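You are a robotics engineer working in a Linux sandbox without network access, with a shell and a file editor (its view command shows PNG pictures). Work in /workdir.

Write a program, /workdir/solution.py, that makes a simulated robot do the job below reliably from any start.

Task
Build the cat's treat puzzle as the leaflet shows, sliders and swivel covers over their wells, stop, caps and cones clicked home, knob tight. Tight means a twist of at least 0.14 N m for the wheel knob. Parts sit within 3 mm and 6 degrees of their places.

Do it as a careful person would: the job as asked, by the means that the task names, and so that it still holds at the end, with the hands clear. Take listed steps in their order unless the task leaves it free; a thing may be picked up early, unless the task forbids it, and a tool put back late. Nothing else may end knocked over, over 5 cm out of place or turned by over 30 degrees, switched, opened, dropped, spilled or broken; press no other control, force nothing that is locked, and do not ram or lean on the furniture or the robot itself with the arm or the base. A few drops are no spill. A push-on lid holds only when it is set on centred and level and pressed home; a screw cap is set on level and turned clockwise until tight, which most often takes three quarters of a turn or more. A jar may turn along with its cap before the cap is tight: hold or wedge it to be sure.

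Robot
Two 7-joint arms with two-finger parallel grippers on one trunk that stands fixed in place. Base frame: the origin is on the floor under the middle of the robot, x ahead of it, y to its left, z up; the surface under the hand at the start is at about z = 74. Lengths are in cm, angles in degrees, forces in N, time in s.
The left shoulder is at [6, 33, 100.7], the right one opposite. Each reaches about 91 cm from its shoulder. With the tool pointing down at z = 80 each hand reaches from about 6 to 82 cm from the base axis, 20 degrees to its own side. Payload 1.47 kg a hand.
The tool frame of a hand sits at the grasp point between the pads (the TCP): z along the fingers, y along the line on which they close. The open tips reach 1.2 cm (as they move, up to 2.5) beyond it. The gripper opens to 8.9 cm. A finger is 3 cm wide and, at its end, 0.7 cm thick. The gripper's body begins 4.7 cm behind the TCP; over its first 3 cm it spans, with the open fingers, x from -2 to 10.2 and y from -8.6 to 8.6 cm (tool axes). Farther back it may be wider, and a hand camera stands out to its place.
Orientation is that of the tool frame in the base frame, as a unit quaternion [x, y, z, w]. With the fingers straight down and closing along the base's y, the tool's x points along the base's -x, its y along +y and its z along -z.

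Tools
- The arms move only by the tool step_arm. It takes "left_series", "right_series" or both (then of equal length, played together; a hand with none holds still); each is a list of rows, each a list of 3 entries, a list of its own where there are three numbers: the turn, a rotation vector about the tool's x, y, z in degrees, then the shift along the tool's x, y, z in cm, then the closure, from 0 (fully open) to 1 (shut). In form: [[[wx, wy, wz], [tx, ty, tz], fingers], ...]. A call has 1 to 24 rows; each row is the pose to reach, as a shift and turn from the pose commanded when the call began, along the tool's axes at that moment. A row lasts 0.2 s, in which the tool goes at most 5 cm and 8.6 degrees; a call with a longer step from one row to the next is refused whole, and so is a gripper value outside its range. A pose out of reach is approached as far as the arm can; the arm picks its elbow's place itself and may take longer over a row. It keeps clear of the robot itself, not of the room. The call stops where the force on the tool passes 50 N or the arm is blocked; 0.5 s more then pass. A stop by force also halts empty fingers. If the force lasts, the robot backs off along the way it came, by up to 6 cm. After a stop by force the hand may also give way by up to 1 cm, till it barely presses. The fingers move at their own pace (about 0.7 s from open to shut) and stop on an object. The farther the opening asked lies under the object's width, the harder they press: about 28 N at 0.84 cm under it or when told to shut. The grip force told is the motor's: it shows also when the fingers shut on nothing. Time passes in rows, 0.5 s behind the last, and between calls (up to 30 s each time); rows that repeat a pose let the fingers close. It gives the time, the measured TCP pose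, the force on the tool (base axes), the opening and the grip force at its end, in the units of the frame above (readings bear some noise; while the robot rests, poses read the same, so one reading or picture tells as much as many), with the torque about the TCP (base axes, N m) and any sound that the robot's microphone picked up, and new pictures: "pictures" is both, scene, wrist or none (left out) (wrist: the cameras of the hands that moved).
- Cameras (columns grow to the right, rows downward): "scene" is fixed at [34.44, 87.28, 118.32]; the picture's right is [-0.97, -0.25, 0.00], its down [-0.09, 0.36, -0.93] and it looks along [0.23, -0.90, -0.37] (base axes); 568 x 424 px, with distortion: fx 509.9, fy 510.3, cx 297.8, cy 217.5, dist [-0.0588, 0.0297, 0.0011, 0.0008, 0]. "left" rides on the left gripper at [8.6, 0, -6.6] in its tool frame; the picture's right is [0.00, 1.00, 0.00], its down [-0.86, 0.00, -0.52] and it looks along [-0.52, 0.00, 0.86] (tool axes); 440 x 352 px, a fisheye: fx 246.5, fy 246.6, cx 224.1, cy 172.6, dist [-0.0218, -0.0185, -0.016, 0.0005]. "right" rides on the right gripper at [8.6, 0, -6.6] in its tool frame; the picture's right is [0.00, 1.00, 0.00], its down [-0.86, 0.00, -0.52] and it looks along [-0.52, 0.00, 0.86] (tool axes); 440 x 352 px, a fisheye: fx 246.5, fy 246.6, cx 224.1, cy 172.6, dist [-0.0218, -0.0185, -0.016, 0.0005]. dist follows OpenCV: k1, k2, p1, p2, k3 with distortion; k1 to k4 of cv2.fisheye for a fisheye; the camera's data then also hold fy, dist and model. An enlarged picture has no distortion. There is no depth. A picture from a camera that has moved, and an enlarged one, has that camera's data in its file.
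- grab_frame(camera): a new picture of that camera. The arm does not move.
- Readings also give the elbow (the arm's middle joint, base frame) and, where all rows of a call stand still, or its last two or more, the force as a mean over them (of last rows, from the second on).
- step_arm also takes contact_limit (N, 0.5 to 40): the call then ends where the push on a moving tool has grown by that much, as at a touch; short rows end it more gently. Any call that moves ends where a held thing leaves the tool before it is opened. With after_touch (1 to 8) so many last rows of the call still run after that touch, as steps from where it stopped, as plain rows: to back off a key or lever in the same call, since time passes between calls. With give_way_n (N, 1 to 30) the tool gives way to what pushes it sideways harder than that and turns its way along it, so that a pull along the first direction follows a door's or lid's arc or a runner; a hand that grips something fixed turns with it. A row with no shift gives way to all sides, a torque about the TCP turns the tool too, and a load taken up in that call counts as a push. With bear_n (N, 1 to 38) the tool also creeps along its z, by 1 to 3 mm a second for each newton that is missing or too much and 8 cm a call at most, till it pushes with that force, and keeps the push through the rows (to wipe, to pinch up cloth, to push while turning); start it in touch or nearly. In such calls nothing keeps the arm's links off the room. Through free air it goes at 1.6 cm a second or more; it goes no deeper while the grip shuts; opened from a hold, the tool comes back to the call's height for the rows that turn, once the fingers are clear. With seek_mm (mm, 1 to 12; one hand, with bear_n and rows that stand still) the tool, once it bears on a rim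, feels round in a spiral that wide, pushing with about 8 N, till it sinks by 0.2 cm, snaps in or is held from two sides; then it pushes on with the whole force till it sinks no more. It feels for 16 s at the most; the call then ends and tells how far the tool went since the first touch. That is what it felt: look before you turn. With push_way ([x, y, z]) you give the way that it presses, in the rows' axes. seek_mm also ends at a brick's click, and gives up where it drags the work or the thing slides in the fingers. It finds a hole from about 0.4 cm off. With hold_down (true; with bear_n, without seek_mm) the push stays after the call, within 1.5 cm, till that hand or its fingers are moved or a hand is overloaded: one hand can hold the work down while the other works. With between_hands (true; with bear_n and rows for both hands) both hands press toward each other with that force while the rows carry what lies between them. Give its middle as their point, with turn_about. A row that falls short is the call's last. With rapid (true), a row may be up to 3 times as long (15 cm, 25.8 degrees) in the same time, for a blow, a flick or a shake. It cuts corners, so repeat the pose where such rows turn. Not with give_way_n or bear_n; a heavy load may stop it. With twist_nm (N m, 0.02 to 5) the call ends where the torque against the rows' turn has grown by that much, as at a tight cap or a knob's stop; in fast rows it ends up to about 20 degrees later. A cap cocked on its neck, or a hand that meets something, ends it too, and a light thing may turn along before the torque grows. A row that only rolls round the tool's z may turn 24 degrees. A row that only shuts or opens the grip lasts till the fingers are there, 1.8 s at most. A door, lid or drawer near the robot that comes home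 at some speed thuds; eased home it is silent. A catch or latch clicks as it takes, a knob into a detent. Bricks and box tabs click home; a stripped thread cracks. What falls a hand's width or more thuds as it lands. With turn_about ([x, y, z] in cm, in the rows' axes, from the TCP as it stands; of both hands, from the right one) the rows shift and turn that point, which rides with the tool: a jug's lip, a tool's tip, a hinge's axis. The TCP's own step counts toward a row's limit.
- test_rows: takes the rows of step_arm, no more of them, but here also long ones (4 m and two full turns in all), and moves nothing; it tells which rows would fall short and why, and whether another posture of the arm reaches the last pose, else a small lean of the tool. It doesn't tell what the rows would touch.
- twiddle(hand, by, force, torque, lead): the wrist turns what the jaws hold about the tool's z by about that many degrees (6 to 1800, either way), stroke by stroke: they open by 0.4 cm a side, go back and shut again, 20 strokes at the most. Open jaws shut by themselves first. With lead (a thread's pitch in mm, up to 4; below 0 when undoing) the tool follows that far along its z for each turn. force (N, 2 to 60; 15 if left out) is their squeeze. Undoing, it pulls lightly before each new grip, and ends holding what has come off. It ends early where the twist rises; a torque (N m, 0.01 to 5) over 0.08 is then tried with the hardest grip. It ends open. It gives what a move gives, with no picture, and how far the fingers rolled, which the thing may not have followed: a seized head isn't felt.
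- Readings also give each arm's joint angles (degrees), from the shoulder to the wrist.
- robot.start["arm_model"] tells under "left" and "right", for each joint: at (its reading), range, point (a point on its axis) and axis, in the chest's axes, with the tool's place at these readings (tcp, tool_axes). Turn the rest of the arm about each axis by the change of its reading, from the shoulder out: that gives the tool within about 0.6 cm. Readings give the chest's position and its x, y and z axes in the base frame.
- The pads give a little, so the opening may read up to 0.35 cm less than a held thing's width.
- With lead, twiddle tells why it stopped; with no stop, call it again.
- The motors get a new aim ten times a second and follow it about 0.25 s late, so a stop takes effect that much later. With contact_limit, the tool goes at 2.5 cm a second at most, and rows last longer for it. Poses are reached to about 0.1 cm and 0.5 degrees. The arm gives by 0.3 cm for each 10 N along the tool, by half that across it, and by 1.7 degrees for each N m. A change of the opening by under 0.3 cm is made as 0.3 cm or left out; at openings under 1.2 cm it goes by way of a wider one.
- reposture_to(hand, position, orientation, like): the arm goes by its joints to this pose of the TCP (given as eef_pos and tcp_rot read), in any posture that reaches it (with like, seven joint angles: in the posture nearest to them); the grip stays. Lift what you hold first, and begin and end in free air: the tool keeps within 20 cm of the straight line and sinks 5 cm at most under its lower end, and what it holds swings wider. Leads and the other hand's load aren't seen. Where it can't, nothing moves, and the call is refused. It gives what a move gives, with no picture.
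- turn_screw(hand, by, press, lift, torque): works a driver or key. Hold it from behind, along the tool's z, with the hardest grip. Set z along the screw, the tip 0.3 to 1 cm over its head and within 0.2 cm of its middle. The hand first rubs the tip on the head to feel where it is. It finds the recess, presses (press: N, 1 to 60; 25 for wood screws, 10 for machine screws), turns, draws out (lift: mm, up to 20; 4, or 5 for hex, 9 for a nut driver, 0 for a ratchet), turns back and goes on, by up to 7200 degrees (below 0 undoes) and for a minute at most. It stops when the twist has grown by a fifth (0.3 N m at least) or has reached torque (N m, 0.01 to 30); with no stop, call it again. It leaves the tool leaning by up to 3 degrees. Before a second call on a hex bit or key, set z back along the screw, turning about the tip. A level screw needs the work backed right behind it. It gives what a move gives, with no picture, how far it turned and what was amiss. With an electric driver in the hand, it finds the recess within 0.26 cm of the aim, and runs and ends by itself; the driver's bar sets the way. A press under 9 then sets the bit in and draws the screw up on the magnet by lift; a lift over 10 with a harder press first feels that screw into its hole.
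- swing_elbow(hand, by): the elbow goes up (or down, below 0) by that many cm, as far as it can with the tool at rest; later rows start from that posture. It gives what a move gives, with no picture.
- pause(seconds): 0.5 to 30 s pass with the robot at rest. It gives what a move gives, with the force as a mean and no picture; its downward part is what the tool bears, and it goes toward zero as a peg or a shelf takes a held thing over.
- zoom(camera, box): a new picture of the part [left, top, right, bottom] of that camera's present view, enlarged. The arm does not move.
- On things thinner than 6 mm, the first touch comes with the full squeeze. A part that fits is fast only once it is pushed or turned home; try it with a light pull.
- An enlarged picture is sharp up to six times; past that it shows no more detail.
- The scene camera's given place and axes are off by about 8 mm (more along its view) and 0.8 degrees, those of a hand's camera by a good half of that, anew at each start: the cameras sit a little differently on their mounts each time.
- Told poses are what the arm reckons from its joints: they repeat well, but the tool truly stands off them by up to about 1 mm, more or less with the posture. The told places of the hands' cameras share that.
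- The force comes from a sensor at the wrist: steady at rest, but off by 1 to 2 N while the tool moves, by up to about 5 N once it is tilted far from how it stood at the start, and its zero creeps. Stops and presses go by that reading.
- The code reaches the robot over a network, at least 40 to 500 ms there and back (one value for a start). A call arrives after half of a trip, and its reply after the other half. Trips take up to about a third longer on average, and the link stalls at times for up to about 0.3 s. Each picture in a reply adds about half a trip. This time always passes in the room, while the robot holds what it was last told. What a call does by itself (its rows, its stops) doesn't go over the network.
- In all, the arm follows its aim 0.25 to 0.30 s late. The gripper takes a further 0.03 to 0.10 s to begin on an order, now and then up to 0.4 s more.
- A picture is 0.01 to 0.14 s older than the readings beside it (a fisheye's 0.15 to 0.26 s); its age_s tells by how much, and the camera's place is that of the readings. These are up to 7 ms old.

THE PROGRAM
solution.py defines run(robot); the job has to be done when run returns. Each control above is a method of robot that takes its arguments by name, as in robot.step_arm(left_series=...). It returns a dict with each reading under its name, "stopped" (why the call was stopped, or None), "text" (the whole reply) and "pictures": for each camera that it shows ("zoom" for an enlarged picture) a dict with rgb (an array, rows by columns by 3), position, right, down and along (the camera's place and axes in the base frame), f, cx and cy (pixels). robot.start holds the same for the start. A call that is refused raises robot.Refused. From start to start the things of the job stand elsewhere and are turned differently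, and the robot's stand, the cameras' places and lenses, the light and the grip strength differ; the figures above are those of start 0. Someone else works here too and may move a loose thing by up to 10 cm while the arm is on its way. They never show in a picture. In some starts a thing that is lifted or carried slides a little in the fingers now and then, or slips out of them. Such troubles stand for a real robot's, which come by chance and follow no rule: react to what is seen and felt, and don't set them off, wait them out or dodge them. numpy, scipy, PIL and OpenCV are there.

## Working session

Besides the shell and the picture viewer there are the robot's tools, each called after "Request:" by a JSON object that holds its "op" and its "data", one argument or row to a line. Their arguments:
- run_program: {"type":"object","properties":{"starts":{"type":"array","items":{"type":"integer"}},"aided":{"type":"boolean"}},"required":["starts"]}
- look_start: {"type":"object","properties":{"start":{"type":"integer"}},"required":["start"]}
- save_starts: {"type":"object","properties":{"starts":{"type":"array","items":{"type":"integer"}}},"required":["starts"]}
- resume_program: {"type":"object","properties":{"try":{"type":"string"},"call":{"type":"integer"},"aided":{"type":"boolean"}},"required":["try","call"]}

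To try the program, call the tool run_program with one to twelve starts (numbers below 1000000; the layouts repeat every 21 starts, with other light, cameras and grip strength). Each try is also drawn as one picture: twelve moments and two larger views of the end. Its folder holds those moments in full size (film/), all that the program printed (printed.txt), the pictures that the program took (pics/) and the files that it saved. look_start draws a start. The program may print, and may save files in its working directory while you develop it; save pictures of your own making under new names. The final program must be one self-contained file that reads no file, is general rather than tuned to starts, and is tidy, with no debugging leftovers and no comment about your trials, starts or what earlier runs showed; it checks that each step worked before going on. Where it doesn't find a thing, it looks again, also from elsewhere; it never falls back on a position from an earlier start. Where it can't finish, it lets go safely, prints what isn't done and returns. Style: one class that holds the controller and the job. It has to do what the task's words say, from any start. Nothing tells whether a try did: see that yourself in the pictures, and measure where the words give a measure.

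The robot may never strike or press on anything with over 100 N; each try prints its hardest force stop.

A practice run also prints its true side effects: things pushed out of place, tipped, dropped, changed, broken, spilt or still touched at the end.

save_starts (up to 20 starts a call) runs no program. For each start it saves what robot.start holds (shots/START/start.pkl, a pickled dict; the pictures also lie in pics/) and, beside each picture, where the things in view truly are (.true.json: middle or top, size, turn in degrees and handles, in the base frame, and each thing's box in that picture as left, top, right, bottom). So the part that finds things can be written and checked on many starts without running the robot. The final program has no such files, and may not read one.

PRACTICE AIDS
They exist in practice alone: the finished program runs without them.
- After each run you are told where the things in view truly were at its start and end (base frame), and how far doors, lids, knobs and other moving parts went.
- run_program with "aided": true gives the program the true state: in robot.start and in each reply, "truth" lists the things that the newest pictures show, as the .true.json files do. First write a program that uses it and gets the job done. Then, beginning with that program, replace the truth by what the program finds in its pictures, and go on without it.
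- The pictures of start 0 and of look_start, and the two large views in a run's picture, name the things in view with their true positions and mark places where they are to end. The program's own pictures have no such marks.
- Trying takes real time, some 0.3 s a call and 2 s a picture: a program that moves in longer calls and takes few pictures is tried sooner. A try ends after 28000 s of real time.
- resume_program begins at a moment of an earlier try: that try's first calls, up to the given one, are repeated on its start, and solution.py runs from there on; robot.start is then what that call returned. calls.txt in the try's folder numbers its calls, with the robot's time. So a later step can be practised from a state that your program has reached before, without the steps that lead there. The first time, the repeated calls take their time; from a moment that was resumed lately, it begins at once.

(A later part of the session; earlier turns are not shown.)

```bash
cd /workdir; cat dev/core.py
```

```text
"""Builds the cat's treat puzzle with two arms and their hand cameras.

Lengths are in cm, angles in degrees, poses are 4 x 4 matrices in the base frame.
"""
from contextlib import suppress
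from functools import lru_cache
from itertools import dropwhile, product, takewhile
from types import SimpleNamespace as Record

import cv2
import numpy as np
from numpy.linalg import inv, norm
from scipy import fft
from scipy.optimize import least_squares
from scipy.spatial import ConvexHull
from scipy.spatial.transform import Rotation

HANDS = ("left", "right")
SIDE = {"left": 1, "right": -1}
TABLE_Z = 74.0
FULL_GAP = 8.88
UP = np.array([0.0, 0.0, 1.0])
GIVE = np.array([0.018, 0.018, 0.04])  # how far the arm gives for each newton
AIM_SHORT = 0.04  # a held part comes down a hair more to the camera's side than it shows
THREAD_PITCH = 0.15
TIGHT = 0.25  # N m, with a margin over the 0.14 that the knob needs


# ---------------------------------------------------------------- poses

def rot(axis, degrees):
    return Rotation.from_euler(axis, degrees, degrees=True).as_matrix()


def rigid(point=(0, 0, 0), turn=None):
    pose = np.eye(4)
    pose[:3, 3] = point
    if turn is not None:
        pose[:3, :3] = turn
    return pose


def flat(x, y, z, yaw=0.0):
    return rigid((x, y, z), rot("z", yaw))


def raised(pose, height):
    return rigid(UP * height) @ pose


def swung(pose, point, degrees):
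    """The pose turned about the upright line through a point."""
    return flat(*point, degrees) @ rigid(-point) @ pose


def tilt_of(pose):
    return np.degrees(np.arccos(np.clip(pose[2, 2], -1, 1)))


def is_upright(pose):
    return tilt_of(pose) < 38


def spin_of(pose):
    """The turn about its own axis that a part had before it was tipped about a level x axis."""
    return azimuth(pose[2, [1, 0]])


def apply(pose, points):
    return np.asarray(points, float) @ pose[:3, :3].T + pose[:3, 3]


def nudged(pose, step, axes=np.eye(3)):
    """The pose shifted (cm) and turned (radians) about its own origin, along the given axes."""
    turn = Rotation.from_rotvec(axes @ step[3:]).as_matrix()
    return rigid(pose[:3, 3] + axes @ step[:3], turn @ pose[:3, :3])


def difference(pose, origin, axes=np.eye(3)):
    """The step by which `origin` has to be nudged to become `pose`."""
    turn = Rotation.from_matrix(pose[:3, :3] @ origin[:3, :3].T).as_rotvec()
    return np.r_[(pose[:3, 3] - origin[:3, 3]) @ axes, turn @ axes]


def wrap(degrees, period=360.0):
    return (degrees + period / 2) % period - period / 2


def azimuth(vector):
    return np.degrees(np.arctan2(vector[1], vector[0]))


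def angle_between(a, b):
    return np.degrees(Rotation.from_matrix(a[:3, :3].T @ b[:3, :3]).magnitude())


def hand_turn(heading, pitch):
    """Tool axes with the camera on the side of `heading` and the fingers pitched toward that side."""
    return rot("z", heading) @ np.diag([1.0, -1.0, -1.0]) @ rot("y", pitch)


def heading_of(tool):
    return azimuth(tool[:3, 1]) + 90


def pitch_of(tool):
    return np.degrees(np.arcsin(tool[2, 0]))


# ---------------------------------------------------------------- shapes

def circle(x, y, z, radius, count=32):
    angles = (np.arange(count) + 0.5) * 2 * np.pi / count
    return np.stack([x + radius * np.cos(angles), y + radius * np.sin(angles), np.full(count, z)], -1)


def lathe(x, y, profile, count=32):
    return np.vstack([circle(x, y, z, radius, count) for radius, z in profile])


def rounded(radius, foot, top, fillet):
    """Profile of a cylinder with a rounded top edge."""
    arc = np.radians([0, 30, 60, 90])
    return [(radius, foot)] + list(zip(radius - fillet * (1 - np.cos(arc)), top - fillet * (1 - np.sin(arc))))


def box(xs, ys, zs):
    return np.array(list(product(xs, ys, zs)), float)


def rounded_box(half_x, half_y, foot, top, corner, fillet):
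    return np.vstack([lathe(sx * (half_x - corner), sy * (half_y - corner), rounded(corner, foot, top, fillet), 16)
                      for sx, sy in product((-1, 1), repeat=2)])


def make_shape(solids, rims=(), step=0.2):
    """A union of convex solids and rims of holes (loop, normal), with sample points along all edges."""
    planes, edges = [], []
    for index, points in enumerate(solids):
        hull = ConvexHull(points)
        normals = hull.equations[:, :3]
        planes.append(np.unique(np.round(hull.equations, 6), axis=0))
        for face, (corners, neighbours) in enumerate(zip(hull.simplices, hull.neighbors)):
            for j, other in enumerate(neighbours):
                if other > face and normals[face] @ normals[other] < 1 - 1e-7:
                    edges.append((points[corners[j - 1]], points[corners[j - 2]], normals[face], normals[other], index))
    for loop, normal in rims:
        edges += [(a, b, normal, normal, -1) for a, b in zip(loop, np.roll(loop, 1, 0))]
    start, end, left, right, owner = (np.array(column) for column in zip(*edges))
    length = norm(end - start, axis=1)
    count = np.maximum(1, np.round(length / step)).astype(int)
    edge = np.repeat(np.arange(len(edges)), count)
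    along = np.concatenate([(np.arange(n) + 0.5) / n for n in count])[:, None]
    corners = np.vstack(solids)
    centre = (corners.min(0) + corners.max(0)) / 2
    return Record(
        solids=solids, planes=planes, corners=corners, centre=centre, radius=norm(corners - centre, axis=1).max(),
        balls=[(s.mean(0), norm(s - s.mean(0), axis=1).max()) for s in solids],
        points=start[edge] + (end - start)[edge] * along, tangents=((end - start) / length[:, None])[edge],
        left=left[edge], right=right[edge], owner=owner[edge], weight=(length / count / step)[edge].clip(0, 1),
        sharp=((left * right).sum(1) < 0.75)[edge] | (owner[edge] < 0))


def hidden(shape, eye, points, owner=None, grow=-0.02):
    """Which of the points the shape hides from the eye (all in the shape's frame)."""
    result = np.zeros(len(points), bool)
    rays = points - eye
    rays = rays / norm(rays, axis=1, keepdims=True)
    for index, (planes, (middle, radius)) in enumerate(zip(shape.planes, shape.balls)):
        offset = middle - eye
        near = offset @ offset - (rays @ offset) ** 2 < (radius + 2 * abs(grow)) ** 2
        near &= ~result if owner is None else ~result & (owner != index)
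        if not near.any():
            continue
        at_eye = planes[:, :3] @ eye + planes[:, 3] - grow
        at_point = points[near] @ planes[:, :3].T + planes[:, 3] - grow
        crossing = at_eye / np.where(at_eye == at_point, 1e-9, at_eye - at_point)
        enters = np.where((at_eye > 0) & (at_point <= 0), crossing, 0).max(1)
        leaves = np.where((at_eye <= 0) & (at_point > 0), crossing, 1).min(1)
        result[near] = (enters < leaves) & ~((at_eye > 0) & (at_point > 0)).any(1)
    return result


# ---------------------------------------------------------------- the kit, as the leaflet shows it

BOARD_HEIGHT = 2.2
BOARD_HALF = (15.0, 10.5)
TRACK_Y = -7.53
TRACK_HEIGHT = 0.94
BAY_X = 8.76
SLIDER_WELLS = [(-11.8 + 5.2 * i, TRACK_Y) for i in range(4)]
COVER_WELLS = [(-12.2 + 4.8 * i, 4.4) for i in range(3)]
PINS = [(x, 8.4) for x, _ in COVER_WELLS]
RINGS = [(-11.8, -1.32), (-5.6, -1.32)]
PEGS = [(0.6 + 4.2 * i, -1.82) for i in range(4)]
POST = (7.8, 5.36)


def board_shape():
    solids = [box((-15, 15), (-10.5, 10.5), (-1.95, 0))]
    solids += [lathe(x, y, [(1.71, 0), (1.71, 0.49), (1.56, 0.64)]) for x, y in RINGS]
    solids += [lathe(x, y, [(0.4, 0), (0.4, 1.9), (0.3, 2.0)], 16) for x, y in PINS]
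    solids += [lathe(x, y, [(0.455, 0), (0.455, 0.9), (0.355, 1.0)], 16) for x, y in PEGS]
    solids += [lathe(*POST, [(0.48, 0), (0.48, 2.7)], 16), lathe(*POST, [(0.375, 2.7), (0.375, 3.76)], 16)]
    for side in (-1, 1):
        lip, inner, outer = (TRACK_Y + side * half for half in (1.77, 2.27, 2.78))
        solids += [box((-14.6, 11.6), (inner, outer), (0, TRACK_HEIGHT)),
                   box((-14.13, 6.4), (lip, inner), (0.7, TRACK_HEIGHT))]
    solids += [box(xs, (TRACK_Y - 2.27, TRACK_Y + 2.27), (0, TRACK_HEIGHT)) for xs in ((-14.6, -14.13), (11.12, 11.6))]
    rims = [(circle(x, y, 0, 1.295), UP) for x, y in SLIDER_WELLS + COVER_WELLS]
    rims += [(circle(x, y, 0.64, 1.295), UP) for x, y in RINGS]
    return make_shape(solids, rims, step=0.3)


BOARD = board_shape()
SHAPES = {
    "slider": make_shape([rounded_box(2.0, 2.2, 0, 0.57, 0.3, 0.07), lathe(0, 0, rounded(0.8, 0.57, 2.58, 0.23))]),
    "stop": make_shape([rounded_box(2.15, 2.2, 0, 0.98, 0.1, 0.07), rounded_box(1.3, 0.7, 0.98, 2.58, 0.16, 0.14)]),
    "cover": make_shape(
        [np.vstack([lathe(0, 0.2, rounded(1.9, 0, 0.67, 0.05)), lathe(0, 4.2, rounded(0.97, 0, 0.67, 0.05))]),
         lathe(0, 4.2, rounded(1.2, 0, 0.7, 0.05)), lathe(0, 0, rounded(0.7, 0.67, 2.39, 0.24))],
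        [(circle(0, 4.2, 0.7, 0.445), UP)]),
    "cap": make_shape([lathe(0, 0, rounded(1.0, 0, 1.6, 0.17))]),
    "hat": make_shape([lathe(0, 0, rounded(2.1, 0, 2.8, 0.17))]),
    "cone": make_shape([lathe(0, 0, [(1.1, 0), (1.1, 1.8), (0.555, 3.77), (0.47, 3.92), (0.34, 3.98)])]),
    "wheel": make_shape([lathe(0, 0, [(4.1, 0), (4.1, 1.2)], 48), lathe(0, 0, [(1.3, 1.2), (1.3, 2.55)])],
                        [(circle(0, 0, 1.2, 3.8, 48), UP), (circle(0, 0, 2.55, 0.555), UP)]),
    "knob": make_shape([lathe(0, 0, rounded(1.5, 0, 1.8, 0.18))]),
}

COLOURS = {  # log(red / green) and log(blue / green), less those of the table
    "wood": (0, 0), "grey": (-0.23, 0.36), "red": (0.85, 0.25), "yellow": (0.01, -1.0), "green": (-0.85, -0.22),
    "blue": (-0.73, 0.92), "orange": (0.38, -0.4), "purple": (0.12, 1.0), "teal": (-1.0, 0.39)}


def grounded(shape, turn):
    """The shape's pose when it is turned so, touches the ground and has its middle over the origin."""
    middle = turn @ shape.centre
    return rigid((-middle[0], -middle[1], -(shape.corners @ turn[2]).min()), turn)


def resting(shape, tilt, spin=0):
    """The shape's pose on the ground when it is spun about its axis and then tipped about x."""
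    return grounded(shape, rot("x", tilt) @ rot("z", spin))


def make_kind(name, count, colour, patch, period, widths, floor, lies=False, wall=0.0, hole=0.0):
    """A kind of part.

    `patch` is the radius of its colour seen from above and `period` the turn that maps it onto itself (0: round).
    It is `widths` wide between the fingers (one: at any heading; two: across its y and its x), down to the height `floor`.
    A drum, which can lie on its side, is straight up to the height `wall`; `lies` tells that it may do so from the outset.
    Where a drum's ends look alike, the lower one has a hole of the radius `hole`.
    """
    form = name.split()[-1]
    shape = SHAPES[form]
    upright, lying = resting(shape, 0), resting(shape, 90)
    return Record(name=name, form=form, shape=shape, count=count, colour=colour, patch=patch, period=period,
                  widths=widths, floor=floor, wall=wall, hole=hole, height=shape.corners[:, 2].max(),
                  pivot=(0, 4.2 if form == "cover" else 0, 0), bears=11 if period == 0 else 5,
                  usual=[upright] + lies * [lying], rests=[upright] + bool(wall) * [lying])


SLIDER_COLOURS = ("red", "yellow", "green", "blue")
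KINDS = {kind.name: kind for kind in [
    *(make_kind(colour + " slider", 1, colour, 2.0, 180, (1.6,), 1.15) for colour in SLIDER_COLOURS),
    make_kind("stop", 1, "grey", 2.1, 180, (1.4, 2.6), 1.25),
    make_kind("cover", 3, "orange", 1.8, 360, (1.4,), 0.95),
    make_kind("cap", 3, "black", 1.0, 0, (2.0,), 0.3, wall=1.45, hole=0.42),
    make_kind("hat", 2, "purple", 2.0, 0, (4.2,), 1.2, wall=2.6, hole=1.75),
    make_kind("cone", 4, "teal", 1.3, 0, (2.2,), 0.4, wall=1.85, lies=True),
    make_kind("wheel", 1, "grey", 3.8, 0, (2.6,), 1.45),
    make_kind("knob", 1, "red", 1.4, 0, (3.0,), 0.3, wall=1.6, hole=0.4)]}


def make_step(name, place, seat, entry, rests_at=0.0):
    """A part goes to `place` on the board, where its foot ends at the height `seat`.

    It first meets the board at the height `entry`, and stays `rests_at` over its seat until it is pressed or screwed home.
    """
    return Record(kind=KINDS[name], pose=flat(*place, seat), entry=entry, rests_at=rests_at)


STEPS = [
    *(make_step(colour + " slider", well, 0, TRACK_HEIGHT) for colour, well in zip(SLIDER_COLOURS, SLIDER_WELLS)),
    make_step("stop", (BAY_X, TRACK_Y), 0, TRACK_HEIGHT, 0.2),
    *(make_step("cover", (x, y - 4.2), 0, 2.0) for x, y in PINS),
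    *(make_step("cap", pin, 0.78, 2.0, 0.25) for pin in PINS),
    *(make_step("hat", ring, 0, 0.64) for ring in RINGS),
    *(make_step("cone", peg, 0, 1.0, 0.25) for peg in PEGS),
    make_step("wheel", POST, 0, 3.76),
    make_step("knob", POST, 2.7, 3.76, 0.92)]


def is_in_place(step, pose):
    """Whether a pose on the board is well within what is allowed; parts that slide or swivel can be set more closely."""
    allowed = {"slider": (0.13, 0.25), "cover": 0.2}.get(step.kind.form, 0.3)
    turn = wrap(azimuth(pose[:3, 0]), step.kind.period) if step.kind.period else 0
    return norm((pose - step.pose)[:2, 3] / allowed) < 1 and abs(turn) < 3.5


# ---------------------------------------------------------------- the hand

CAMERA = np.array([8.6, 0.0, -6.6])


def tip_depth(gap):
    """How far the finger tips reach beyond the TCP; they swing on links."""
    return np.sqrt(5.5 ** 2 - (gap / 2 - 0.9) ** 2) - 3.0


@lru_cache(maxsize=None)
def hand_shape(gap):
    """Fingers, links and palm as the hand's camera sees them; the first six solids are the finger ends."""
    tip, half = tip_depth(gap), max(gap / 2, 0.005)
    ends, rest = [], [box((-3.8, 3.8), (-5.5, 5.5), (-9, -5.6))]
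    for side in (-1, 1):
        pad, blade, rib = (side * (half + depth) for depth in (0.22, 0.73, 1.37))
        ends += [box((-1.46, 1.46), (side * half, pad), (tip - 3.4, tip - 0.06)),
                 box((-1.5, 1.5), (pad, blade), (tip - 3.4, tip)),
                 box((-0.9, 0.9), (blade, rib), (tip - 3.4, tip - 1.17))]
        rest.append(np.vstack([box((-1.5, 1.5), (side * half, side * (half + 1.9)), (tip - 3.2,)),
                               box((-1.7, 1.7), (side * half, side * (half + 3.6)), (tip - 5.6,)),
                               box((-1.9, 1.9), (side * 1.0, side * 5.5), (-7.0,))]))
    return make_shape(ends + rest, step=0.15)


# ---------------------------------------------------------------- pictures

def make_view(picture, tool, gap, mount):
    """A picture with its camera's pose; `mount` corrects the told pose, in the tool's frame."""
    axes = np.stack([picture["right"], picture["down"], picture["along"]], 1)
    rgb = cv2.GaussianBlur(picture["rgb"].astype(np.float32) / 255, (0, 0), 0.7)
    view = Record(
        rgb=rgb, lab=cv2.cvtColor(rgb, cv2.COLOR_RGB2Lab), size=np.array(rgb.shape[1::-1]),
        focal=np.array([picture["f"], picture.get("fy", picture["f"])]), middle=np.array([picture["cx"], picture["cy"]]),
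        fisheye=picture.get("dist"), told=rigid(picture["position"], Rotation.from_matrix(axes).as_matrix()),
        tool=tool, hand=hand_shape(round(gap, 1)))
    view.grain = max(0.25, float(np.median(norm(np.diff(view.lab, axis=1), axis=2))))
    return remounted(view, mount)


def remounted(view, mount):
    return Record(**{**vars(view), "camera": view.tool @ mount @ inv(view.tool) @ view.told})


def project(view, points):
    local = apply(inv(view.camera), points)
    if view.fisheye is None:
        return view.middle + view.focal * local[..., :2] / np.maximum(local[..., 2:], 1e-3)
    across = np.maximum(norm(local[..., :2], axis=-1), 1e-9)
    angle = np.minimum(np.arctan2(across, local[..., 2]), 1.3)
    bent = angle * (1 + sum(k * angle ** (2 * i + 2) for i, k in enumerate(view.fisheye[:4])))
    return view.middle + view.focal * local[..., :2] * (bent / across)[..., None]


def in_picture(view, pixels, border=4):
    inside = ((pixels > border) & (pixels < view.size - 1 - border)).all(-1)
    if view.fisheye is not None:
        angles = (pixels - view.middle) / view.focal
        inside &= (norm(angles, axis=-1) < 0.92) & (angles[..., 1] < 0.52)
    return inside


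def sample(image, pixels):
    pixels = pixels.astype(np.float32)
    return cv2.remap(image, pixels[..., 0], pixels[..., 1], cv2.INTER_LINEAR, borderMode=cv2.BORDER_REPLICATE)


def blocked(view, points, blockers=(), grow=0.06):
    """Which points are out of the picture or behind the hand or another (shape, pose)."""
    result = ~in_picture(view, project(view, points))
    for shape, pose in [(view.hand, view.tool), *blockers]:
        back, open_ = inv(pose), np.flatnonzero(~result)
        result[open_] = hidden(shape, apply(back, view.camera[:3, 3]), apply(back, points[open_]), grow=grow)
    return result


def visible_edges(view, shape, pose, blockers=()):
    """Indices of the shape's edge samples that the view shows as an outline or a crease."""
    eye = apply(inv(pose), view.camera[:3, 3])
    left, right = (((eye - shape.points) * normals).sum(1) > 0 for normals in (shape.left, shape.right))
    index = np.flatnonzero((left ^ right) | (left & right & shape.sharp))
    index = index[in_picture(view, project(view, apply(pose, shape.points[index])))]
    index = index[~hidden(shape, eye, shape.points[index], shape.owner[index])]
    if shape is view.hand:
        return index[(shape.owner[index] < 6) & (shape.points[index, 2] > shape.corners[:, 2].max() - 2.2)]
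    return index[~blocked(view, apply(pose, shape.points[index]), blockers, grow=0.02)]


def edge_pixels(view, shape, pose, index):
    """The samples' places in space and in the picture, and the edges' normals there."""
    points = apply(pose, shape.points[index])
    pixels = project(view, points)
    along = project(view, points + 0.01 * shape.tangents[index] @ pose[:3, :3].T) - pixels
    along /= norm(along, axis=1, keepdims=True) + 1e-12
    return points, pixels, along[:, ::-1] * [1, -1]


def pixels_per_cm(view, points):
    return view.focal[0] / np.median(norm(np.atleast_2d(points) - view.camera[:3, 3], axis=1))


LAB_WEIGHTS = np.float32([0.8, 1, 1])
FINE = (0.3, 0.2, 0.12, 0.08, 0.05, 0.05)
COARSE = (0.8, 0.6, 0.45) + FINE


def edge_profiles(view, pixels, normals, reach, pitch):
    """Edge strength along each normal, in units of the picture's grain."""
    count = int(np.ceil(reach / pitch)) + 2
    offsets = np.arange(-count, count + 1) * pitch
    lines = pixels[:, None] + offsets[:, None] * normals[:, None]
    sideways = (normals[:, ::-1] * [1, -1])[:, None]
    colours = sum(sample(view.lab, lines + shift * sideways) for shift in (-1.5, 0, 1.5)) / 3
    return offsets[1:-1], norm((colours[:, 2:] - colours[:, :-2]) * LAB_WEIGHTS, axis=2) / (2 * pitch * view.grain)


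def nearest_edges(view, pixels, normals, reach):
    """Offset and strength of the most likely edge along each normal."""
    pitch = 0.5 if reach < 8 else 1.0
    offsets, strength = edge_profiles(view, pixels, normals, reach, pitch)
    middle = strength[:, 1:-1]
    peaks = (middle >= strength[:, :-2]) & (middle > strength[:, 2:])
    best = np.where(peaks, np.sqrt(middle) * np.exp(-(offsets[1:-1] / reach) ** 2), 0).argmax(1)
    rows = np.arange(len(best))
    before, peak, after = (strength[rows, best + k] for k in range(3))
    fine = (0.5 * (before - after) / np.minimum(before - 2 * peak + after, -1e-6)).clip(-1, 1)
    return offsets[best + 1] + pitch * fine, np.where(peaks[rows, best], peak, 0)


def edge_equations(view, shape, pose, reach, axes=np.eye(3), blockers=()):
    """Normal equations for the step that brings the shape's edges onto the view's, and how many of them were found."""
    index = visible_edges(view, shape, pose, blockers)
    if len(index) < 5:
        return np.zeros((6, 6)), np.zeros(6), 0.0, 0.0
    points, pixels, normals = edge_pixels(view, shape, pose, index)
    scale = pixels_per_cm(view, points)
    span = max(2.0, reach * scale)
    offsets, strength = nearest_edges(view, pixels, normals, span)
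    slope = np.stack([((project(view, points + 1e-3 * axis) - pixels) * normals).sum(1) / 1e-3 for axis in axes.T], 1)
    jacobian = np.hstack([slope, np.cross((points - pose[:3, 3]) @ axes, slope)])
    spread = max(0.6, span / 3)
    weight = shape.weight[index] * ((strength - 1.5) / 4).clip(0, 1) / (1 + (offsets / spread) ** 2) ** 2 / (2 * spread) ** 2
    found = shape.weight[index] @ ((strength > 2.5) & (np.abs(offsets) < max(0.9, 0.035 * scale)))
    return jacobian.T @ (jacobian * weight[:, None]), jacobian.T @ (weight * offsets), found, shape.weight[index].sum()


def fit(views, shape, pose, sigma, reaches=FINE, axes=np.eye(3), blockers=(), prior=None):
    """Move a shape until its edges lie on the pictures' edges.

    `sigma` tells how far it may shift (cm) and turn (degrees) along `axes` from `prior`.
    Gives the pose, the share of the edges that were found, how many samples were in view, and how firmly they hold it.
    """
    prior = pose if prior is None else prior
    stiffness = 1 / np.maximum(np.r_[sigma[:3], np.radians(sigma[3:])], 1e-6) ** 2
    for reach in reaches:
        matrix, vector, found, seen = map(sum, zip(*[edge_equations(v, shape, pose, reach, axes, blockers) for v in views]))
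        step = np.linalg.solve(matrix + np.diag(stiffness), vector - stiffness * difference(pose, prior, axes))
        pose = nudged(pose, step, axes)
    return Record(pose=pose, share=found / max(seen, 1e-6), seen=seen, firmness=matrix)


def edge_field(lab, grain):
    """Each pixel's edge direction as a complex number (at twice the angle), of length 0 to 1 by its strength."""
    dx, dy = (cv2.Sobel(lab, -1, *order) * (LAB_WEIGHTS / 8) for order in ((1, 0), (0, 1)))
    field = (dx * dx - dy * dy).sum(2) + 2j * (dx * dy).sum(2)
    power = np.abs(field) + 1e-9
    return field / power * np.sqrt(power) / (np.sqrt(power) + 6 * grain)


def best_shift(view, shape, pose, reach, blockers=(), keep_height=True):
    """Slide a shape across the picture by up to `reach` cm to where its edges match best: (score, pose)."""
    index = visible_edges(view, shape, pose, blockers)
    if len(index) < 5:
        return 0.0, pose
    points, pixels, normals = edge_pixels(view, shape, pose, index)
    if not hasattr(view, "field"):
        view.field = edge_field(view.lab, view.grain).astype(np.complex64)
    span = int(np.ceil(reach * pixels_per_cm(view, points)))
    field = np.pad(view.field, span)
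    wanted = (normals[:, 0] - 1j * normals[:, 1]) ** 2 * shape.weight[index]
    scores = sum(field[v:v + 2 * span + 1, u:u + 2 * span + 1] * np.complex64(w)
                 for (u, v), w in zip(np.round(pixels).astype(int), wanted)).real
    row, column = np.unravel_index(scores.argmax(), scores.shape)
    middle = points.mean(0)
    ways = np.eye(3)[:2] if keep_height else view.camera[:3, :2].T
    slope = (project(view, middle + 0.01 * ways) - project(view, middle)).T / 0.01
    shift = np.linalg.solve(slope, [column - span, row - span]) @ ways
    return scores[row, column] / shape.weight[index].sum(), rigid(shift) @ pose
```

```bash
cd /workdir; sed -n 1,480p dev/job.py
```

```text
class PuzzleBuilder:
    """The controller and the job. A step that meets with trouble raises RuntimeError and is begun anew."""

    def __init__(self, robot):
        self.robot = robot
        self.troubles = (RuntimeError, ValueError, LookupError, cv2.error, robot.Refused)
        self.state = dict(robot.start)
        self.closure = {hand: 0.0 for hand in HANDS}
        self.shoulder = {hand: np.array(self.state["chest position"]) + robot.start["arm_model"][hand]["point"][1] for hand in HANDS}
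        self.mount = {hand: np.eye(4) for hand in HANDS}
        self.lens = {hand: make_view(robot.start["pictures"][hand], self.tool(hand), FULL_GAP, np.eye(4)) for hand in HANDS}
        self.wood = {hand: table_colour([self.lens[hand]]) for hand in HANDS}
        self.table_z = TABLE_Z
        self.board = None  # its pose
        self.bare = None  # chart of the table top
        self.strangers = None  # chart of the heights of all that is not part of the kit
        self.loose = []  # parts with their poses in the base frame
        self.fitted = []  # parts with their poses on the board
        self.held = None  # the part in a hand, with its pose in the tool's frame
        self.missing = None  # a part that is not where it was last known to be
        self.ghosts = []  # supposed parts that a close look did not bear out
        self.aim = None  # the hand at work and the pose that it last made for
        self.bad_aims = []  # those of this step that led to trouble
        self.clicked = False

    # ------------------------------------------------------------ moving

    def call(self, name, **arguments):
        reply = getattr(self.robot, name)(**arguments)
        self.state.update(reply)
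        self.clicked |= any("snap" in line or "click" in line for line in reply["text"].splitlines() if "heard" in line)
        return reply

    def force(self, hand):
        return np.array(self.state[hand + "_contact_force"])

    def torque(self, hand, point):
        """The torque on the tool about a point (N m)."""
        return self.state[hand + "_torque"] + np.cross(self.tool(hand)[:3, 3] - point, self.force(hand)) / 100

    def tool(self, hand):
        return rigid(self.state[hand + "_eef_pos"], Rotation.from_quat(self.state[hand + "_tcp_rot"]).as_matrix())

    def gap(self, hand):
        return float(np.clip(self.state[hand + "_finger_gap"], 0, FULL_GAP))

    def nearest_hand(self, point):
        return min(HANDS, key=lambda hand: norm(point - self.shoulder[hand]))

    def bearing(self, hand, point):
        return azimuth(np.asarray(point)[:2] - self.shoulder[hand][:2])

    def between(self, hand, start, end, step=4.6, turn=8.0):
        """Evenly spaced poses up to `end`, turning the way round that keeps the wrist off its limit."""
        bearings = [self.bearing(hand, pose[:3, 3]) for pose in (start, end)]
        headings = [bearing + wrap(heading_of(pose) - bearing) for bearing, pose in zip(bearings, (start, end))]
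        first, last = (Rotation.from_matrix(rot("z", -heading) @ pose[:3, :3]) for heading, pose in zip(headings, (start, end)))
        lean, swing, shift = (first.inv() * last).as_rotvec(), headings[1] - headings[0], end[:3, 3] - start[:3, 3]
        count = max(1, int(np.ceil(max(norm(shift) / step, np.hypot(swing, np.degrees(norm(lean))) / turn))))
        return [rigid(start[:3, 3] + shift * t, rot("z", headings[0] + swing * t) @ (first * Rotation.from_rotvec(lean * t)).as_matrix())
                for t in np.arange(1, count + 1) / count]

    def rows(self, hand, origin, poses):
        steps = [inv(origin) @ pose for pose in poses]
        return [[Rotation.from_matrix(step[:3, :3]).as_rotvec(degrees=True).tolist(), step[:3, 3].tolist(), self.closure[hand]] for step in steps]

    def play(self, hand, poses, **options):
        """Go through the poses, one a row, until they end or something stops the arm; give why it stopped, if it did."""
        origin = self.tool(hand)
        for first in range(0, len(poses), 24):
            batch = poses[first:first + 24]
            stopped = self.call("step_arm", **{hand + "_series": self.rows(hand, origin, batch)}, **options)["stopped"]
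            if stopped:
                return stopped
            origin = batch[-1]
        return None

    def path(self, hand, targets, step=4.6, settle=1):
        poses = [pose for start, end in zip((self.tool(hand), *targets), targets) for pose in self.between(hand, start, end, step)]
        return poses + poses[-1:] * settle

    def move(self, hand, *targets, step=4.6, settle=1, **options):
        return self.play(hand, self.path(hand, targets, step, settle), **options)

    def sweep(self, hand, *targets, **options):
        """Make a long move in legs; an elbow that swings out sideways, toward the room, is brought up again after each."""
        poses, shoulder = self.path(hand, targets), self.shoulder[hand]
        while poses:
            leg = list(takewhile(lambda pose: pose[:3, 2] @ poses[0][:3, 2] > 0.95, poses))
            stopped, poses = self.move(hand, *leg, settle=0, **options), poses[len(leg):]
            if stopped:
                return stopped
            sideways = rot("z", self.bearing(hand, wrist_of(self.tool(hand), shoulder)))[:, 1]
            if abs((self.state[hand + "_elbow"] - shoulder) @ sideways) > 10:
                self.call("swing_elbow", hand=hand, by=20)
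        return None

    def shift(self, hand, way, **options):
        return self.move(hand, rigid(way) @ self.tool(hand), settle=0, **options)

    def swing(self, hand, point, degrees, way, **options):
        """Turn the tool about the upright line through a point while it shifts."""
        count = 1 + int(max(abs(degrees) / 7.5, norm(way) / 0.5))
        return self.play(hand, [rigid(way * t) @ swung(self.tool(hand), point, degrees * t) for t in np.arange(1, count + 1) / count], **options)

    def set_gap(self, hand, gap, rows=3):
        self.closure[hand] = float(np.clip(1 - gap / FULL_GAP, 0, 1))
        if rows:
            self.play(hand, [self.tool(hand)] * rows)

    def headroom(self, hand, room, pose):
        """The hand's clearance at a pose, with the fingers as wide as they are or are about to be."""
        return clearance(room, pose, max(self.gap(hand), FULL_GAP * (1 - self.closure[hand])), self.shoulder[hand])

    def over_everything(self, hand, room, waypoints):
        """The way along the waypoints, lifted just enough to keep the hand and what it holds clear, and its greatest lift."""
        poses = waypoints[:1] + [pose for ends in zip(waypoints, waypoints[1:]) for pose in self.between(hand, *ends, 1.5, 4)]
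        lifts = np.array([-self.headroom(hand, room, pose) for pose in poses]).clip(0)
        if self.held:
            points = np.array([apply(pose @ self.held.pose, self.held.kind.shape.points[::3]) for pose in poses])
            lifts = np.maximum(lifts, (look_up(room.near, points) - points[..., 2]).max(1))
        apart = np.abs(np.subtract.outer(*[np.arange(len(poses))] * 2))
        lifts = (lifts - 1.2 * (apart - 1).clip(0)).max(1)
        kept = sorted({*range(0, len(poses), 2), len(poses) - 1})
        return [raised(poses[i], lifts[i]) for i in kept if i or lifts[0] > 0], lifts.max()

    def cross_to(self, hand, target):
        """Go to a pose over everything in the way, round what is tall, and feeling the way where it is narrow; tell whether the tool got there."""
        start, shoulder = self.tool(hand), self.shoulder[hand]
        for margin in (*MARGINS, MARGINS[0]):
            room = self.room(margin=margin)
            if all(self.headroom(hand, room, raised(pose, 3)) > 0 for pose in (start, target)):
                break
        room.near = np.maximum(room.far + 0.9, self.table_z + 3.2)
        worst = max(self.between(hand, start, target), key=lambda pose: strain(pose, shoulder))
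        plumb = rigid(worst[:3, 3], hand_turn(heading_of(worst), 0))  # turning with leaning fingers can flip the wrist over
        via = [plumb] * int(strain(worst, shoulder) > 4 + max(strain(pose, shoulder) for pose in (start, plumb, target)))
        way, lift = self.over_everything(hand, room, [start, *via, target])
        if lift > 8:
            inner = [rigid((shoulder - pose[:3, 3]) * [0.2, 0.2, 0]) @ pose for pose in (start, target)]
            detour, lower_lift = self.over_everything(hand, room, [start, *inner, target])
            way = detour if lower_lift < lift - 2 else way
        stopped = self.sweep(hand, *way, target, **({"contact_limit": 7} if margin < MARGINS[0] else {}))
        if stopped:
            raise RuntimeError(f"the {hand} arm was {stopped}")
        return norm(self.tool(hand)[:3, 3] - target[:3, 3]) < 0.5 and angle_between(self.tool(hand), target) < 2

    def travel(self, hand, target):
        """Go to a pose with the other arm parked; an arm that has wound itself up starts afresh from its own parking place."""
        self.aim = Record(hand=hand, tool=target)
        self.park(HANDS[hand == "left"])
        _, _, upper_roll, _, fore_roll, wrist_bend, _ = self.state[hand + "_joint angles"]
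        if not self.held and (wrist_bend < 5 or abs(fore_roll) > 75 or abs(upper_roll) > 70):
            self.park(hand)
        if not self.cross_to(hand, target) or not self.held and self.state[hand + "_joint angles"][5] < -10:
            self.park(hand)
            if not self.cross_to(hand, target):
                raise RuntimeError(f"the {hand} arm does not get there")

    def park(self, hand):
        """Bring a hand high up to its own side, with the elbow up."""
        tool, spot = self.tool(hand), rigid((36, 40 * SIDE[hand], self.table_z + 34), hand_turn(0, 0))
        if norm(tool[:3, 3] - spot[:3, 3]) < 1:
            return
        if self.strangers is not None:
            inward = (self.shoulder[hand] - tool[:3, 3]) * [1, 1, 0]
            pull = inward * max(0, 1 - 60 / norm(inward))
            clear = raised(tool, max(0, self.table_z + 13 - tool[2, 3]))
            self.sweep(hand, clear, rigid(pull + UP * max(0, self.table_z + 24 - clear[2, 3])) @ clear, spot)
        for out, up, heading in product((0, 10), (0, 8), (0, 60, -60)):
            with suppress(self.robot.Refused):
                self.call("reposture_to", hand=hand, position=(spot[:3, 3] + (out, 0, up)).tolist(),
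                          orientation=Rotation.from_matrix(hand_turn(heading, 0)).as_quat().tolist(), like=[0, -10, 0, 125, 0, 60, 0])
                break
        if norm(self.tool(hand)[:3, 3] - spot[:3, 3]) > 1:
            self.move(hand, spot)

    # ------------------------------------------------------------ looking

    def view(self, hand, picture):
        tool = self.tool(hand)
        view = make_view({**picture, "position": apply(tool, CAMERA)}, tool, self.gap(hand), self.mount[hand])
        view.table = self.wood[hand]
        return view

    def wide_view(self, hand):
        return self.view(hand, self.call("grab_frame", camera=hand)["pictures"][hand])

    def close_view(self, hand, point, radius):
        """An enlarged picture of the ball of that radius round the point."""
        lens, tool = self.lens[hand], self.tool(hand)
        lens = remounted(Record(**{**vars(lens), "tool": tool, "told": tool @ inv(lens.tool) @ lens.told}), self.mount[hand])
        half = np.clip(radius * pixels_per_cm(lens, point), 37, 170)
        middle = project(lens, point).clip(half, lens.size - 1 - half)
        corners = [int(c) for c in np.r_[middle - half, middle + half]]
        return self.view(hand, self.call("zoom", camera=hand, box=corners)["pictures"]["zoom"])

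    def camera_pose(self, hand, point, twist, pitch):
        """The tool's pose that puts the camera at the point, or as near to it as the arm reaches."""
        point = np.array(point, float)
        inward = (self.shoulder[hand] - point) * [1, 1, 0]
        turn = hand_turn(self.bearing(hand, point) + twist, pitch)
        poses = [rigid(point + inward * share - turn @ CAMERA, turn) for share in np.arange(0, 0.5, 0.02)]
        return next((pose for pose in poses if stretch_of(pose, self.shoulder[hand]) < 61), poses[-1])

    def overview(self):
        """Views of the whole table from both hands."""
        views = {}
        for hand in HANDS:
            self.park(HANDS[hand == "left"])
            self.set_gap(hand, 0, rows=0)
            views[hand] = []
            stations = [(47, 34, 8), (60, 46, 25), (78, 31, 31), (70, 3, 25) if hand == "left" else (48, 4, 8)]
            for x, y, pitch in stations:
                tool = self.tool(hand)
                target = self.camera_pose(hand, (x, y * SIDE[hand], self.table_z + 39), 0, pitch)
                self.move(hand, raised(tool, max(0, self.table_z + 24 - tool[2, 3])), target, settle=2)
                views[hand].append(self.wide_view(hand))
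            self.wood[hand] = table_colour(views[hand])
            for view in views[hand]:
                view.table = self.wood[hand]
        return views

    def touch_table(self, hand):
        """Feel the table's height with the shut finger tips at bare places, until two agree: something may have been put on one."""
        places, heights = GRID[cv2.erode(self.bare, disc(5)) > 0], []
        for _ in range(5):
            x, y = places[norm(places - (48, 26 * SIDE[hand]), axis=1).argmin()]
            places = places[norm(places - (x, y), axis=1) > 6]
            over = tip_pose((x, y, self.table_z + 4.5), self.bearing(hand, (x, y)), 0, 0)
            self.move(hand, raised(over, 10), over)
            if self.move(hand, raised(over, -6), step=0.26, settle=0, contact_limit=3):
                heights = sorted([*heights, self.tool(hand)[2, 3] - tip_depth(0)])
            self.move(hand, raised(over, 10))
            if len(heights) > 1 and heights[1] - heights[0] < 0.15:
                return np.mean(heights[:2])
        raise RuntimeError(f"the {hand} hand does not feel the table")

    def calibrate(self, hand, views):
        """Find how the hand's camera sits on its mount, from views of the board at several angles."""
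        board_z = self.touch_table(hand) + BOARD_HEIGHT
        for _ in range(3):
            for twist, pitch in ((-75, 25), (-20, 5), (20, 15), (75, 25)):
                self.move(hand, self.camera_pose(hand, self.board[:3, 3] + UP * 26, twist, pitch), settle=2)
                views = views + [self.wide_view(hand)]
            mount, board, agreeing = solve_mount(views, self.board, board_z)
            if agreeing >= max(3, len(views) - 3):
                self.mount[hand], self.board = mount, board
                return board_z - BOARD_HEIGHT
            self.board, views = find_board(views[-2:]), []
        raise RuntimeError(f"the {hand} camera does not show the board well enough")

    def survey(self, sought=None):
        """Look over the whole table: the board, the loose parts and what else stands there."""
        views = self.overview()
        every = views["left"] + views["right"]
        self.board = raised(find_board(every), self.table_z - TABLE_Z)
        if self.strangers is None:
            self.bare, _ = table_charts(every, self.table_z)
            heights = []
            for hand in HANDS[::-1]:
                self.park(HANDS[hand == "left"])
                heights.append(self.calibrate(hand, views[hand]))
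            self.table_z = np.mean(heights)
            every = [remounted(view, self.mount[hand]) for hand in HANDS for view in views[hand]]
        self.take_stock(every, sought)

    def under_board(self):
        return np.uint8(paint(np.zeros(FINE_SIZE), BOARD, self.board)[::2, ::2] > 0)

    def take_stock(self, views, sought):
        """Chart the table anew; parts of the kind that is `sought` may have tumbled."""
        self.board = fit(views, BOARD, self.board, (1, 1, 0.02, 0.01, 0.01, 2), COARSE, blockers=self.blockers()).pose
        bare, pale = table_charts(views, self.table_z)
        self.bare = filled(bare | cv2.dilate(self.under_board(), disc(1.5)))
        found = spots(views, KINDS.values(), self.table_z)
        free = self.bare & (1 - self.under_board())
        self.loose = []
        candidates = [(kind, point) for kind, points in zip(KINDS.values(), found) for point in points[look_up(free, points) > 0][:kind.count + 3]]
        self.add_parts([examine(view, kind, point, self.table_z, kind.usual, [(BOARD, self.board), *self.blockers()])
                        for kind, point in candidates for view in nearest_views(views, point)[:2]])
        if sought:
            self.seek(views, sought, self.bare)
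        self.strangers = self.table_z + stranger_heights(bare, pale, cv2.dilate(np.uint8(self.kit_heights()[::2, ::2] > 0), disc(2)))

    def is_possible(self, part, without=None):
        """Whether a part could rest so: on something, and not within the table, the board or a known part."""
        points = apply(part.pose, part.kind.shape.points)
        over_board = (np.abs(apply(inv(self.board), points)[:, :2]) < np.subtract(BOARD_HALF, 0.3)).all(1)
        lowest = (points[:, 2] - self.table_z - BOARD_HEIGHT * over_board).min()
        rivals = [other for other in self.known_parts() if other is not without]
        if lowest < -0.5 or any(norm(middle_of(part) - middle_of(other)) < (1.7 if other.kind.colour == part.kind.colour else 1.2) for other in rivals):
            return False
        return lowest < 0.8 or (points[:, 2] - look_up(self.kit_heights(without), points)).min() < 0.8

    def make_out(self, kind, point, views, without=None):
        """A loose part near a point: resting on the table as the first view shows it, or else tumbled as all the views do."""
        best = examine(views[0], kind, point, self.table_z, kind.rests, [(BOARD, self.board), *self.blockers()])
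        best.score *= self.is_possible(best, without)
        if best.score < 0.85 and len(views) > 1:
            alike = [(part.kind.shape, part.pose) for part in self.known_parts() if part.kind.colour == kind.colour and part is not without]
            others = examine_tumbled(views, kind, point, alike + [(BOARD, self.board)] * (kind.colour == "grey"), [without.pose] if without else [])
            better = sorted((other for other in others if other.score > best.score + 0.03), key=lambda other: -other.score)
            best = next((other for other in better if self.is_possible(other, without)), best)
            best.pose = raised(best.pose, max(0, self.table_z - apply(best.pose, kind.shape.corners)[:, 2].min()))
        best.views = views[-2:]
        return best

    def known_parts(self):
        return self.loose + [Record(kind=part.kind, pose=self.board @ part.pose) for part in self.fitted]

    def add_parts(self, parts, enough=0.5):
        """Take the likeliest of the parts seen for real ones, as long as the kit has more of their kind."""
        for part in sorted(parts, key=lambda part: -part.score):
            doubts = sum(ghost.kind is part.kind and norm(middle_of(part) - middle_of(ghost)) < 1.7 for ghost in self.ghosts)
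            if part.score > enough and self.is_short_of(part.kind) and self.is_possible(part) and doubts < 2:
                self.loose.append(part)

    def is_short_of(self, kind):
        return sum(part.kind is kind for part in self.loose + self.fitted) < kind.count

    def seek(self, views, kind, where, last=None):
        """Find the parts of a kind that are not accounted for, however they lie; one may be round where it was `last`."""
        on_board = self.under_board()
        taken = [middle_of(part) for part in self.known_parts() if part.kind.colour == kind.colour]
        rounds = [[point for point in spots(views, [kind], ground)[0] if look_up(chart, point) and all(norm((point - other)[:2]) > 1.3 for other in taken)]
                  for ground, chart in ((self.table_z, where & (1 - on_board)), (self.board[2, 3], where & on_board))]
        rounds = [rounds[0][:kind.count + 3] + rounds[1][:kind.count + 3]]
        if last is not None:
            rounds.append([np.r_[last[:2], self.board[2, 3] + 1], *circle(*last[:2], self.board[2, 3] + 1, 6, 6)])
        for points in rounds:
            if self.is_short_of(kind):
                nearest = [(point, nearest_views(views, point)[:3]) for point in points]
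                self.add_parts([self.make_out(kind, point, near[first:first + 2]) for point, near in nearest for first in range(len(near))], enough=0.62)

    def look_down(self, points, twists):
        """Wide views from high over the points."""
        hand, views = self.nearest_hand(np.mean(points, axis=0)), []
        self.set_gap(hand, 0, rows=0)
        for point, twist in zip(points, twists):
            pose = self.camera_pose(hand, (np.clip(point[0], 42, 72), point[1], self.table_z + 27), twist, np.clip(point[0] - 54, 20, 32))
            self.travel(hand, raised(pose, max(0, 2 - self.headroom(hand, self.room(), pose))))
            views.append(self.wide_view(hand))
        return views

    def look_round(self, kind, point):
        """Look for a missing part near a point, from three sides, and chart the table round it anew if it is there."""
        views, count = self.look_down([point + (0, aside, 0) for aside in (-8, 0, 8)], (30, 0, -30)), len(self.loose)
        bare, _ = table_charts(views, self.table_z, dimmest=-1.5)
        self.seek(views, kind, (self.bare | filled(bare)) & (norm(GRID - point[:2], axis=2) < 25), last=point)
        for part in self.loose[count:]:
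            distance = norm(GRID - middle_of(part)[:2], axis=2)
            free = (distance < 8) & (bare > 0) | (distance < kind.shape.radius + 1.5)
            self.strangers[free.repeat(2, 0).repeat(2, 1)] = self.table_z

    def look_over_board(self):
        """Find the board anew from above, and give the views of its two halves."""
        views = self.look_down([apply(self.board, (x, 0, 0)) for x in (-7, 7)], (0, 0))
        results = [fit(views, BOARD, guess, (1, 1, 0.02, 0.01, 0.01, 3), COARSE) for guess in (self.board, raised(find_board(views), self.table_z - TABLE_Z))]
        best = max(results, key=lambda result: result.share * result.seen)
        if best.share > 0.35:
            self.board = best.pose
        else:
            self.survey()
        return views

    def blockers(self, hand=None, without=None):
        """The parts that may hide the board's edges."""
        parts = [(part.kind.shape, self.board @ part.pose) for part in self.fitted if part is not without]
        return parts + ([(self.held.kind.shape, self.held_pose())] if self.held and hand else [])

    def see_board(self, hand, *views):
        """Place the board anew, as it may have been pushed a little; the first view is a wide one."""
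        def from_guess(guess):
            self.board = flat(*guess[:2, 3], self.table_z + BOARD_HEIGHT, azimuth(guess[:3, 0]))
            return fit(views, BOARD, self.board, (0.5, 0.5, 0.08, 0.1, 0.1, 2), blockers=self.blockers(hand))

        before = self.board
        best = from_guess(before)
        if best.share < 0.6:
            guesses = [best_shift(views[0], BOARD, before, 2.5, self.blockers(hand))[1], find_board(views[:1])]
            guesses = [fit(views[:1], BOARD, guess, (1, 1, 0.02, 0.01, 0.01, 3), COARSE).pose for guess in guesses]
            best = max([best, *(from_guess(guess @ flat(0, aside, 0)) for guess in guesses for aside in (0, -0.5, 0.5))], key=lambda result: result.share)
        if best.share < 0.42 or norm((best.pose - before)[:2, 3]) > 3:
            self.board = before
            raise RuntimeError("the board is not where it was")
        self.board = best.pose

    def see_held(self, below=0.0):
        """Measure how the held part really sits in the fingers, from a close view that also shows what lies below it."""
        hand, shape, expected = self.held.hand, self.held.kind.shape, self.held_pose()
        view = self.close_view(hand, apply(expected, shape.centre) - UP * below / 2, shape.radius + 1.5)
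        turns = [(0, 0, -6), (0, 0, 6), (0, -8, 0), (0, 8, 0)]
        best = refit(view, shape, expected, (0.3, 0.1, 0.2, 1, 3, 3), turns, (0.3, 0.6, 0.9), view.tool[:3, :3], enough=0.85)
        if best.share < 0.35:
            raise RuntimeError(f"the {self.held.kind.name} does not sit in the fingers as it should")
        self.held.pose = inv(view.tool) @ best.pose
        return view

    # ------------------------------------------------------------ planning

    def kit_heights(self, without=None):
        heights = paint(np.zeros(FINE_SIZE, np.float32), BOARD, self.board)
        for shape, pose in self.blockers(without=without) + [(part.kind.shape, part.pose) for part in self.loose if part is not without]:
            paint(heights, shape, pose)
        return heights

    def room(self, without=None, margin=MARGINS[0]):
        return make_room(np.maximum(self.strangers, self.kit_heights(without)), margin)

    def effort(self, hand, tools):
        """The arm's strain at tool poses, with a surcharge for a change of hands and near poses that led to trouble."""
        cost = strain(tools, self.shoulder[hand]) + 0.3 * bool(self.aim and self.aim.hand != hand)
        for aim in self.bad_aims:
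            apart = norm((tools - aim.tool)[..., :2, 3], axis=-1) ** 2 / 60 + ((tools - aim.tool)[..., :3, :3] ** 2).sum((-1, -2)) / 0.3
            cost = cost + 4 * np.exp(-apart) * (aim.hand == hand)
        return cost

    def transfer(self, kind, pose, ends, room, cramped=False):
        """The easiest way for one hand to take a part from its pose to one of the ends (each a list of poses), or None."""
        ways, ends, play = holds(kind, pose, ends[0][0], cramped), np.array(ends), RELEASE_GAP if cramped else APPROACH_GAP
        if not ways:
            return None
        tools = np.array([way.tool for way in ways])
        blind = {"slider": np.abs(tools[:, 0, 1]), "stop": np.abs(tools[:, 0, 1]), "cover": (1 - tools[:, 1, 0]) / 2}
        own = np.array([way.cost for way in ways]) + 0.8 * blind.get(kind.form, 0)
        costs = np.array([(self.effort(hand, pose @ tools) + own)[:, None] + 1.3 * self.effort(hand, ends @ tools[:, None, None]).max(2)
                          for hand in HANDS])
        can_take = {}
        for index in np.argsort(costs, axis=None)[:np.isfinite(costs).sum()]:
            side, number, end = np.unravel_index(index, costs.shape)
            way, shoulder = ways[number], self.shoulder[HANDS[side]]
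            if (side, number) not in can_take:
                can_take[side, number] = clearance(room, pose @ way.tool, way.width + play, shoulder) > 0
            passed = (raised(place, way.fall) @ way.tool for place in ends[end])
            if can_take[side, number] and all(clearance(room, tool, way.width + RELEASE_GAP, shoulder) > 0 for tool in passed):
                return Record(cost=costs[side, number, end], hand=HANDS[side], hold=way.tool, width=way.width, play=play,
                              start=pose, end=raised(ends[end][0], way.fall), final=False)
        return None

    def free_spots(self, room, *poses):
        """Bare places on the table, the handiest first for a part that comes from and goes to these poses."""
        free = (cv2.dilate(room.far, disc(3.5)) < self.table_z + 0.5) & (cv2.erode(self.bare, disc(5)) > 0)
        places = GRID[::10, ::10][free[::10, ::10]]
        cost = 0
        for pose in poses:
            efforts = []
            for shoulder in self.shoulder.values():
                out = norm(places - shoulder[:2], axis=1)
                efforts.append((out - 54).clip(0) / 2 + (42 - out).clip(0) / 2 + max(0, norm(pose[:2, 3] - shoulder[:2]) - 72))
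            cost = cost + np.min(efforts, axis=0) + norm(places - pose[:2, 3], axis=1) / 10
        return [flat(x, y, self.table_z) for x, y in places[np.argsort(cost)]]

    def goals(self, step):
        """The poses in which a part may go in, each with those that it then passes."""
        passed = {"slider": [flat(BAY_X, TRACK_Y, 0), step.pose], "knob": [step.pose @ flat(0, 0, 0, turn) for turn in (0, -22, 22)]}
        return [[self.board @ pose @ flat(0, 0, 0, turn) for pose in passed.get(step.kind.form, [step.pose])]
                for turn in np.arange(0, 360, step.kind.period or 15)]

    def route(self, part, step):
        """The next move for a part: to the board if a hand can, else to a place and pose from where it goes on."""
        kind, room, goals = part.kind, self.room(without=part), self.goals(step)
        direct = tilt_of(part.pose) < 8 and part.pose[2, 3] < self.table_z + 0.9 and self.transfer(kind, part.pose, goals, room)
        if direct:
            direct.final = True
            if direct.cost < 12:
                return direct

        def turned(spot, rest):
            return [[spot @ flat(0, 0, 0, turn) @ rest] for turn in range(0, 360, 15)]

        places, rest = self.free_spots(room, part.pose, goals[0][0]), settled(kind, part.pose)
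        plans, head_down = [(direct.cost - 10, direct)] if direct else [], tilt_of(rest) > 170
        spins = range(0, 360, 90 if kind.period else 45) if head_down else [0]
        for spot in [] if head_down else places[:24]:
            first = self.transfer(kind, part.pose, turned(spot, righted(kind, rest)), room)
            second = first and (self.transfer(kind, first.end, goals, room) if tilt_of(first.end) < 8 else first)
            plans += [(first.cost + second.cost, first)] if second else []
```

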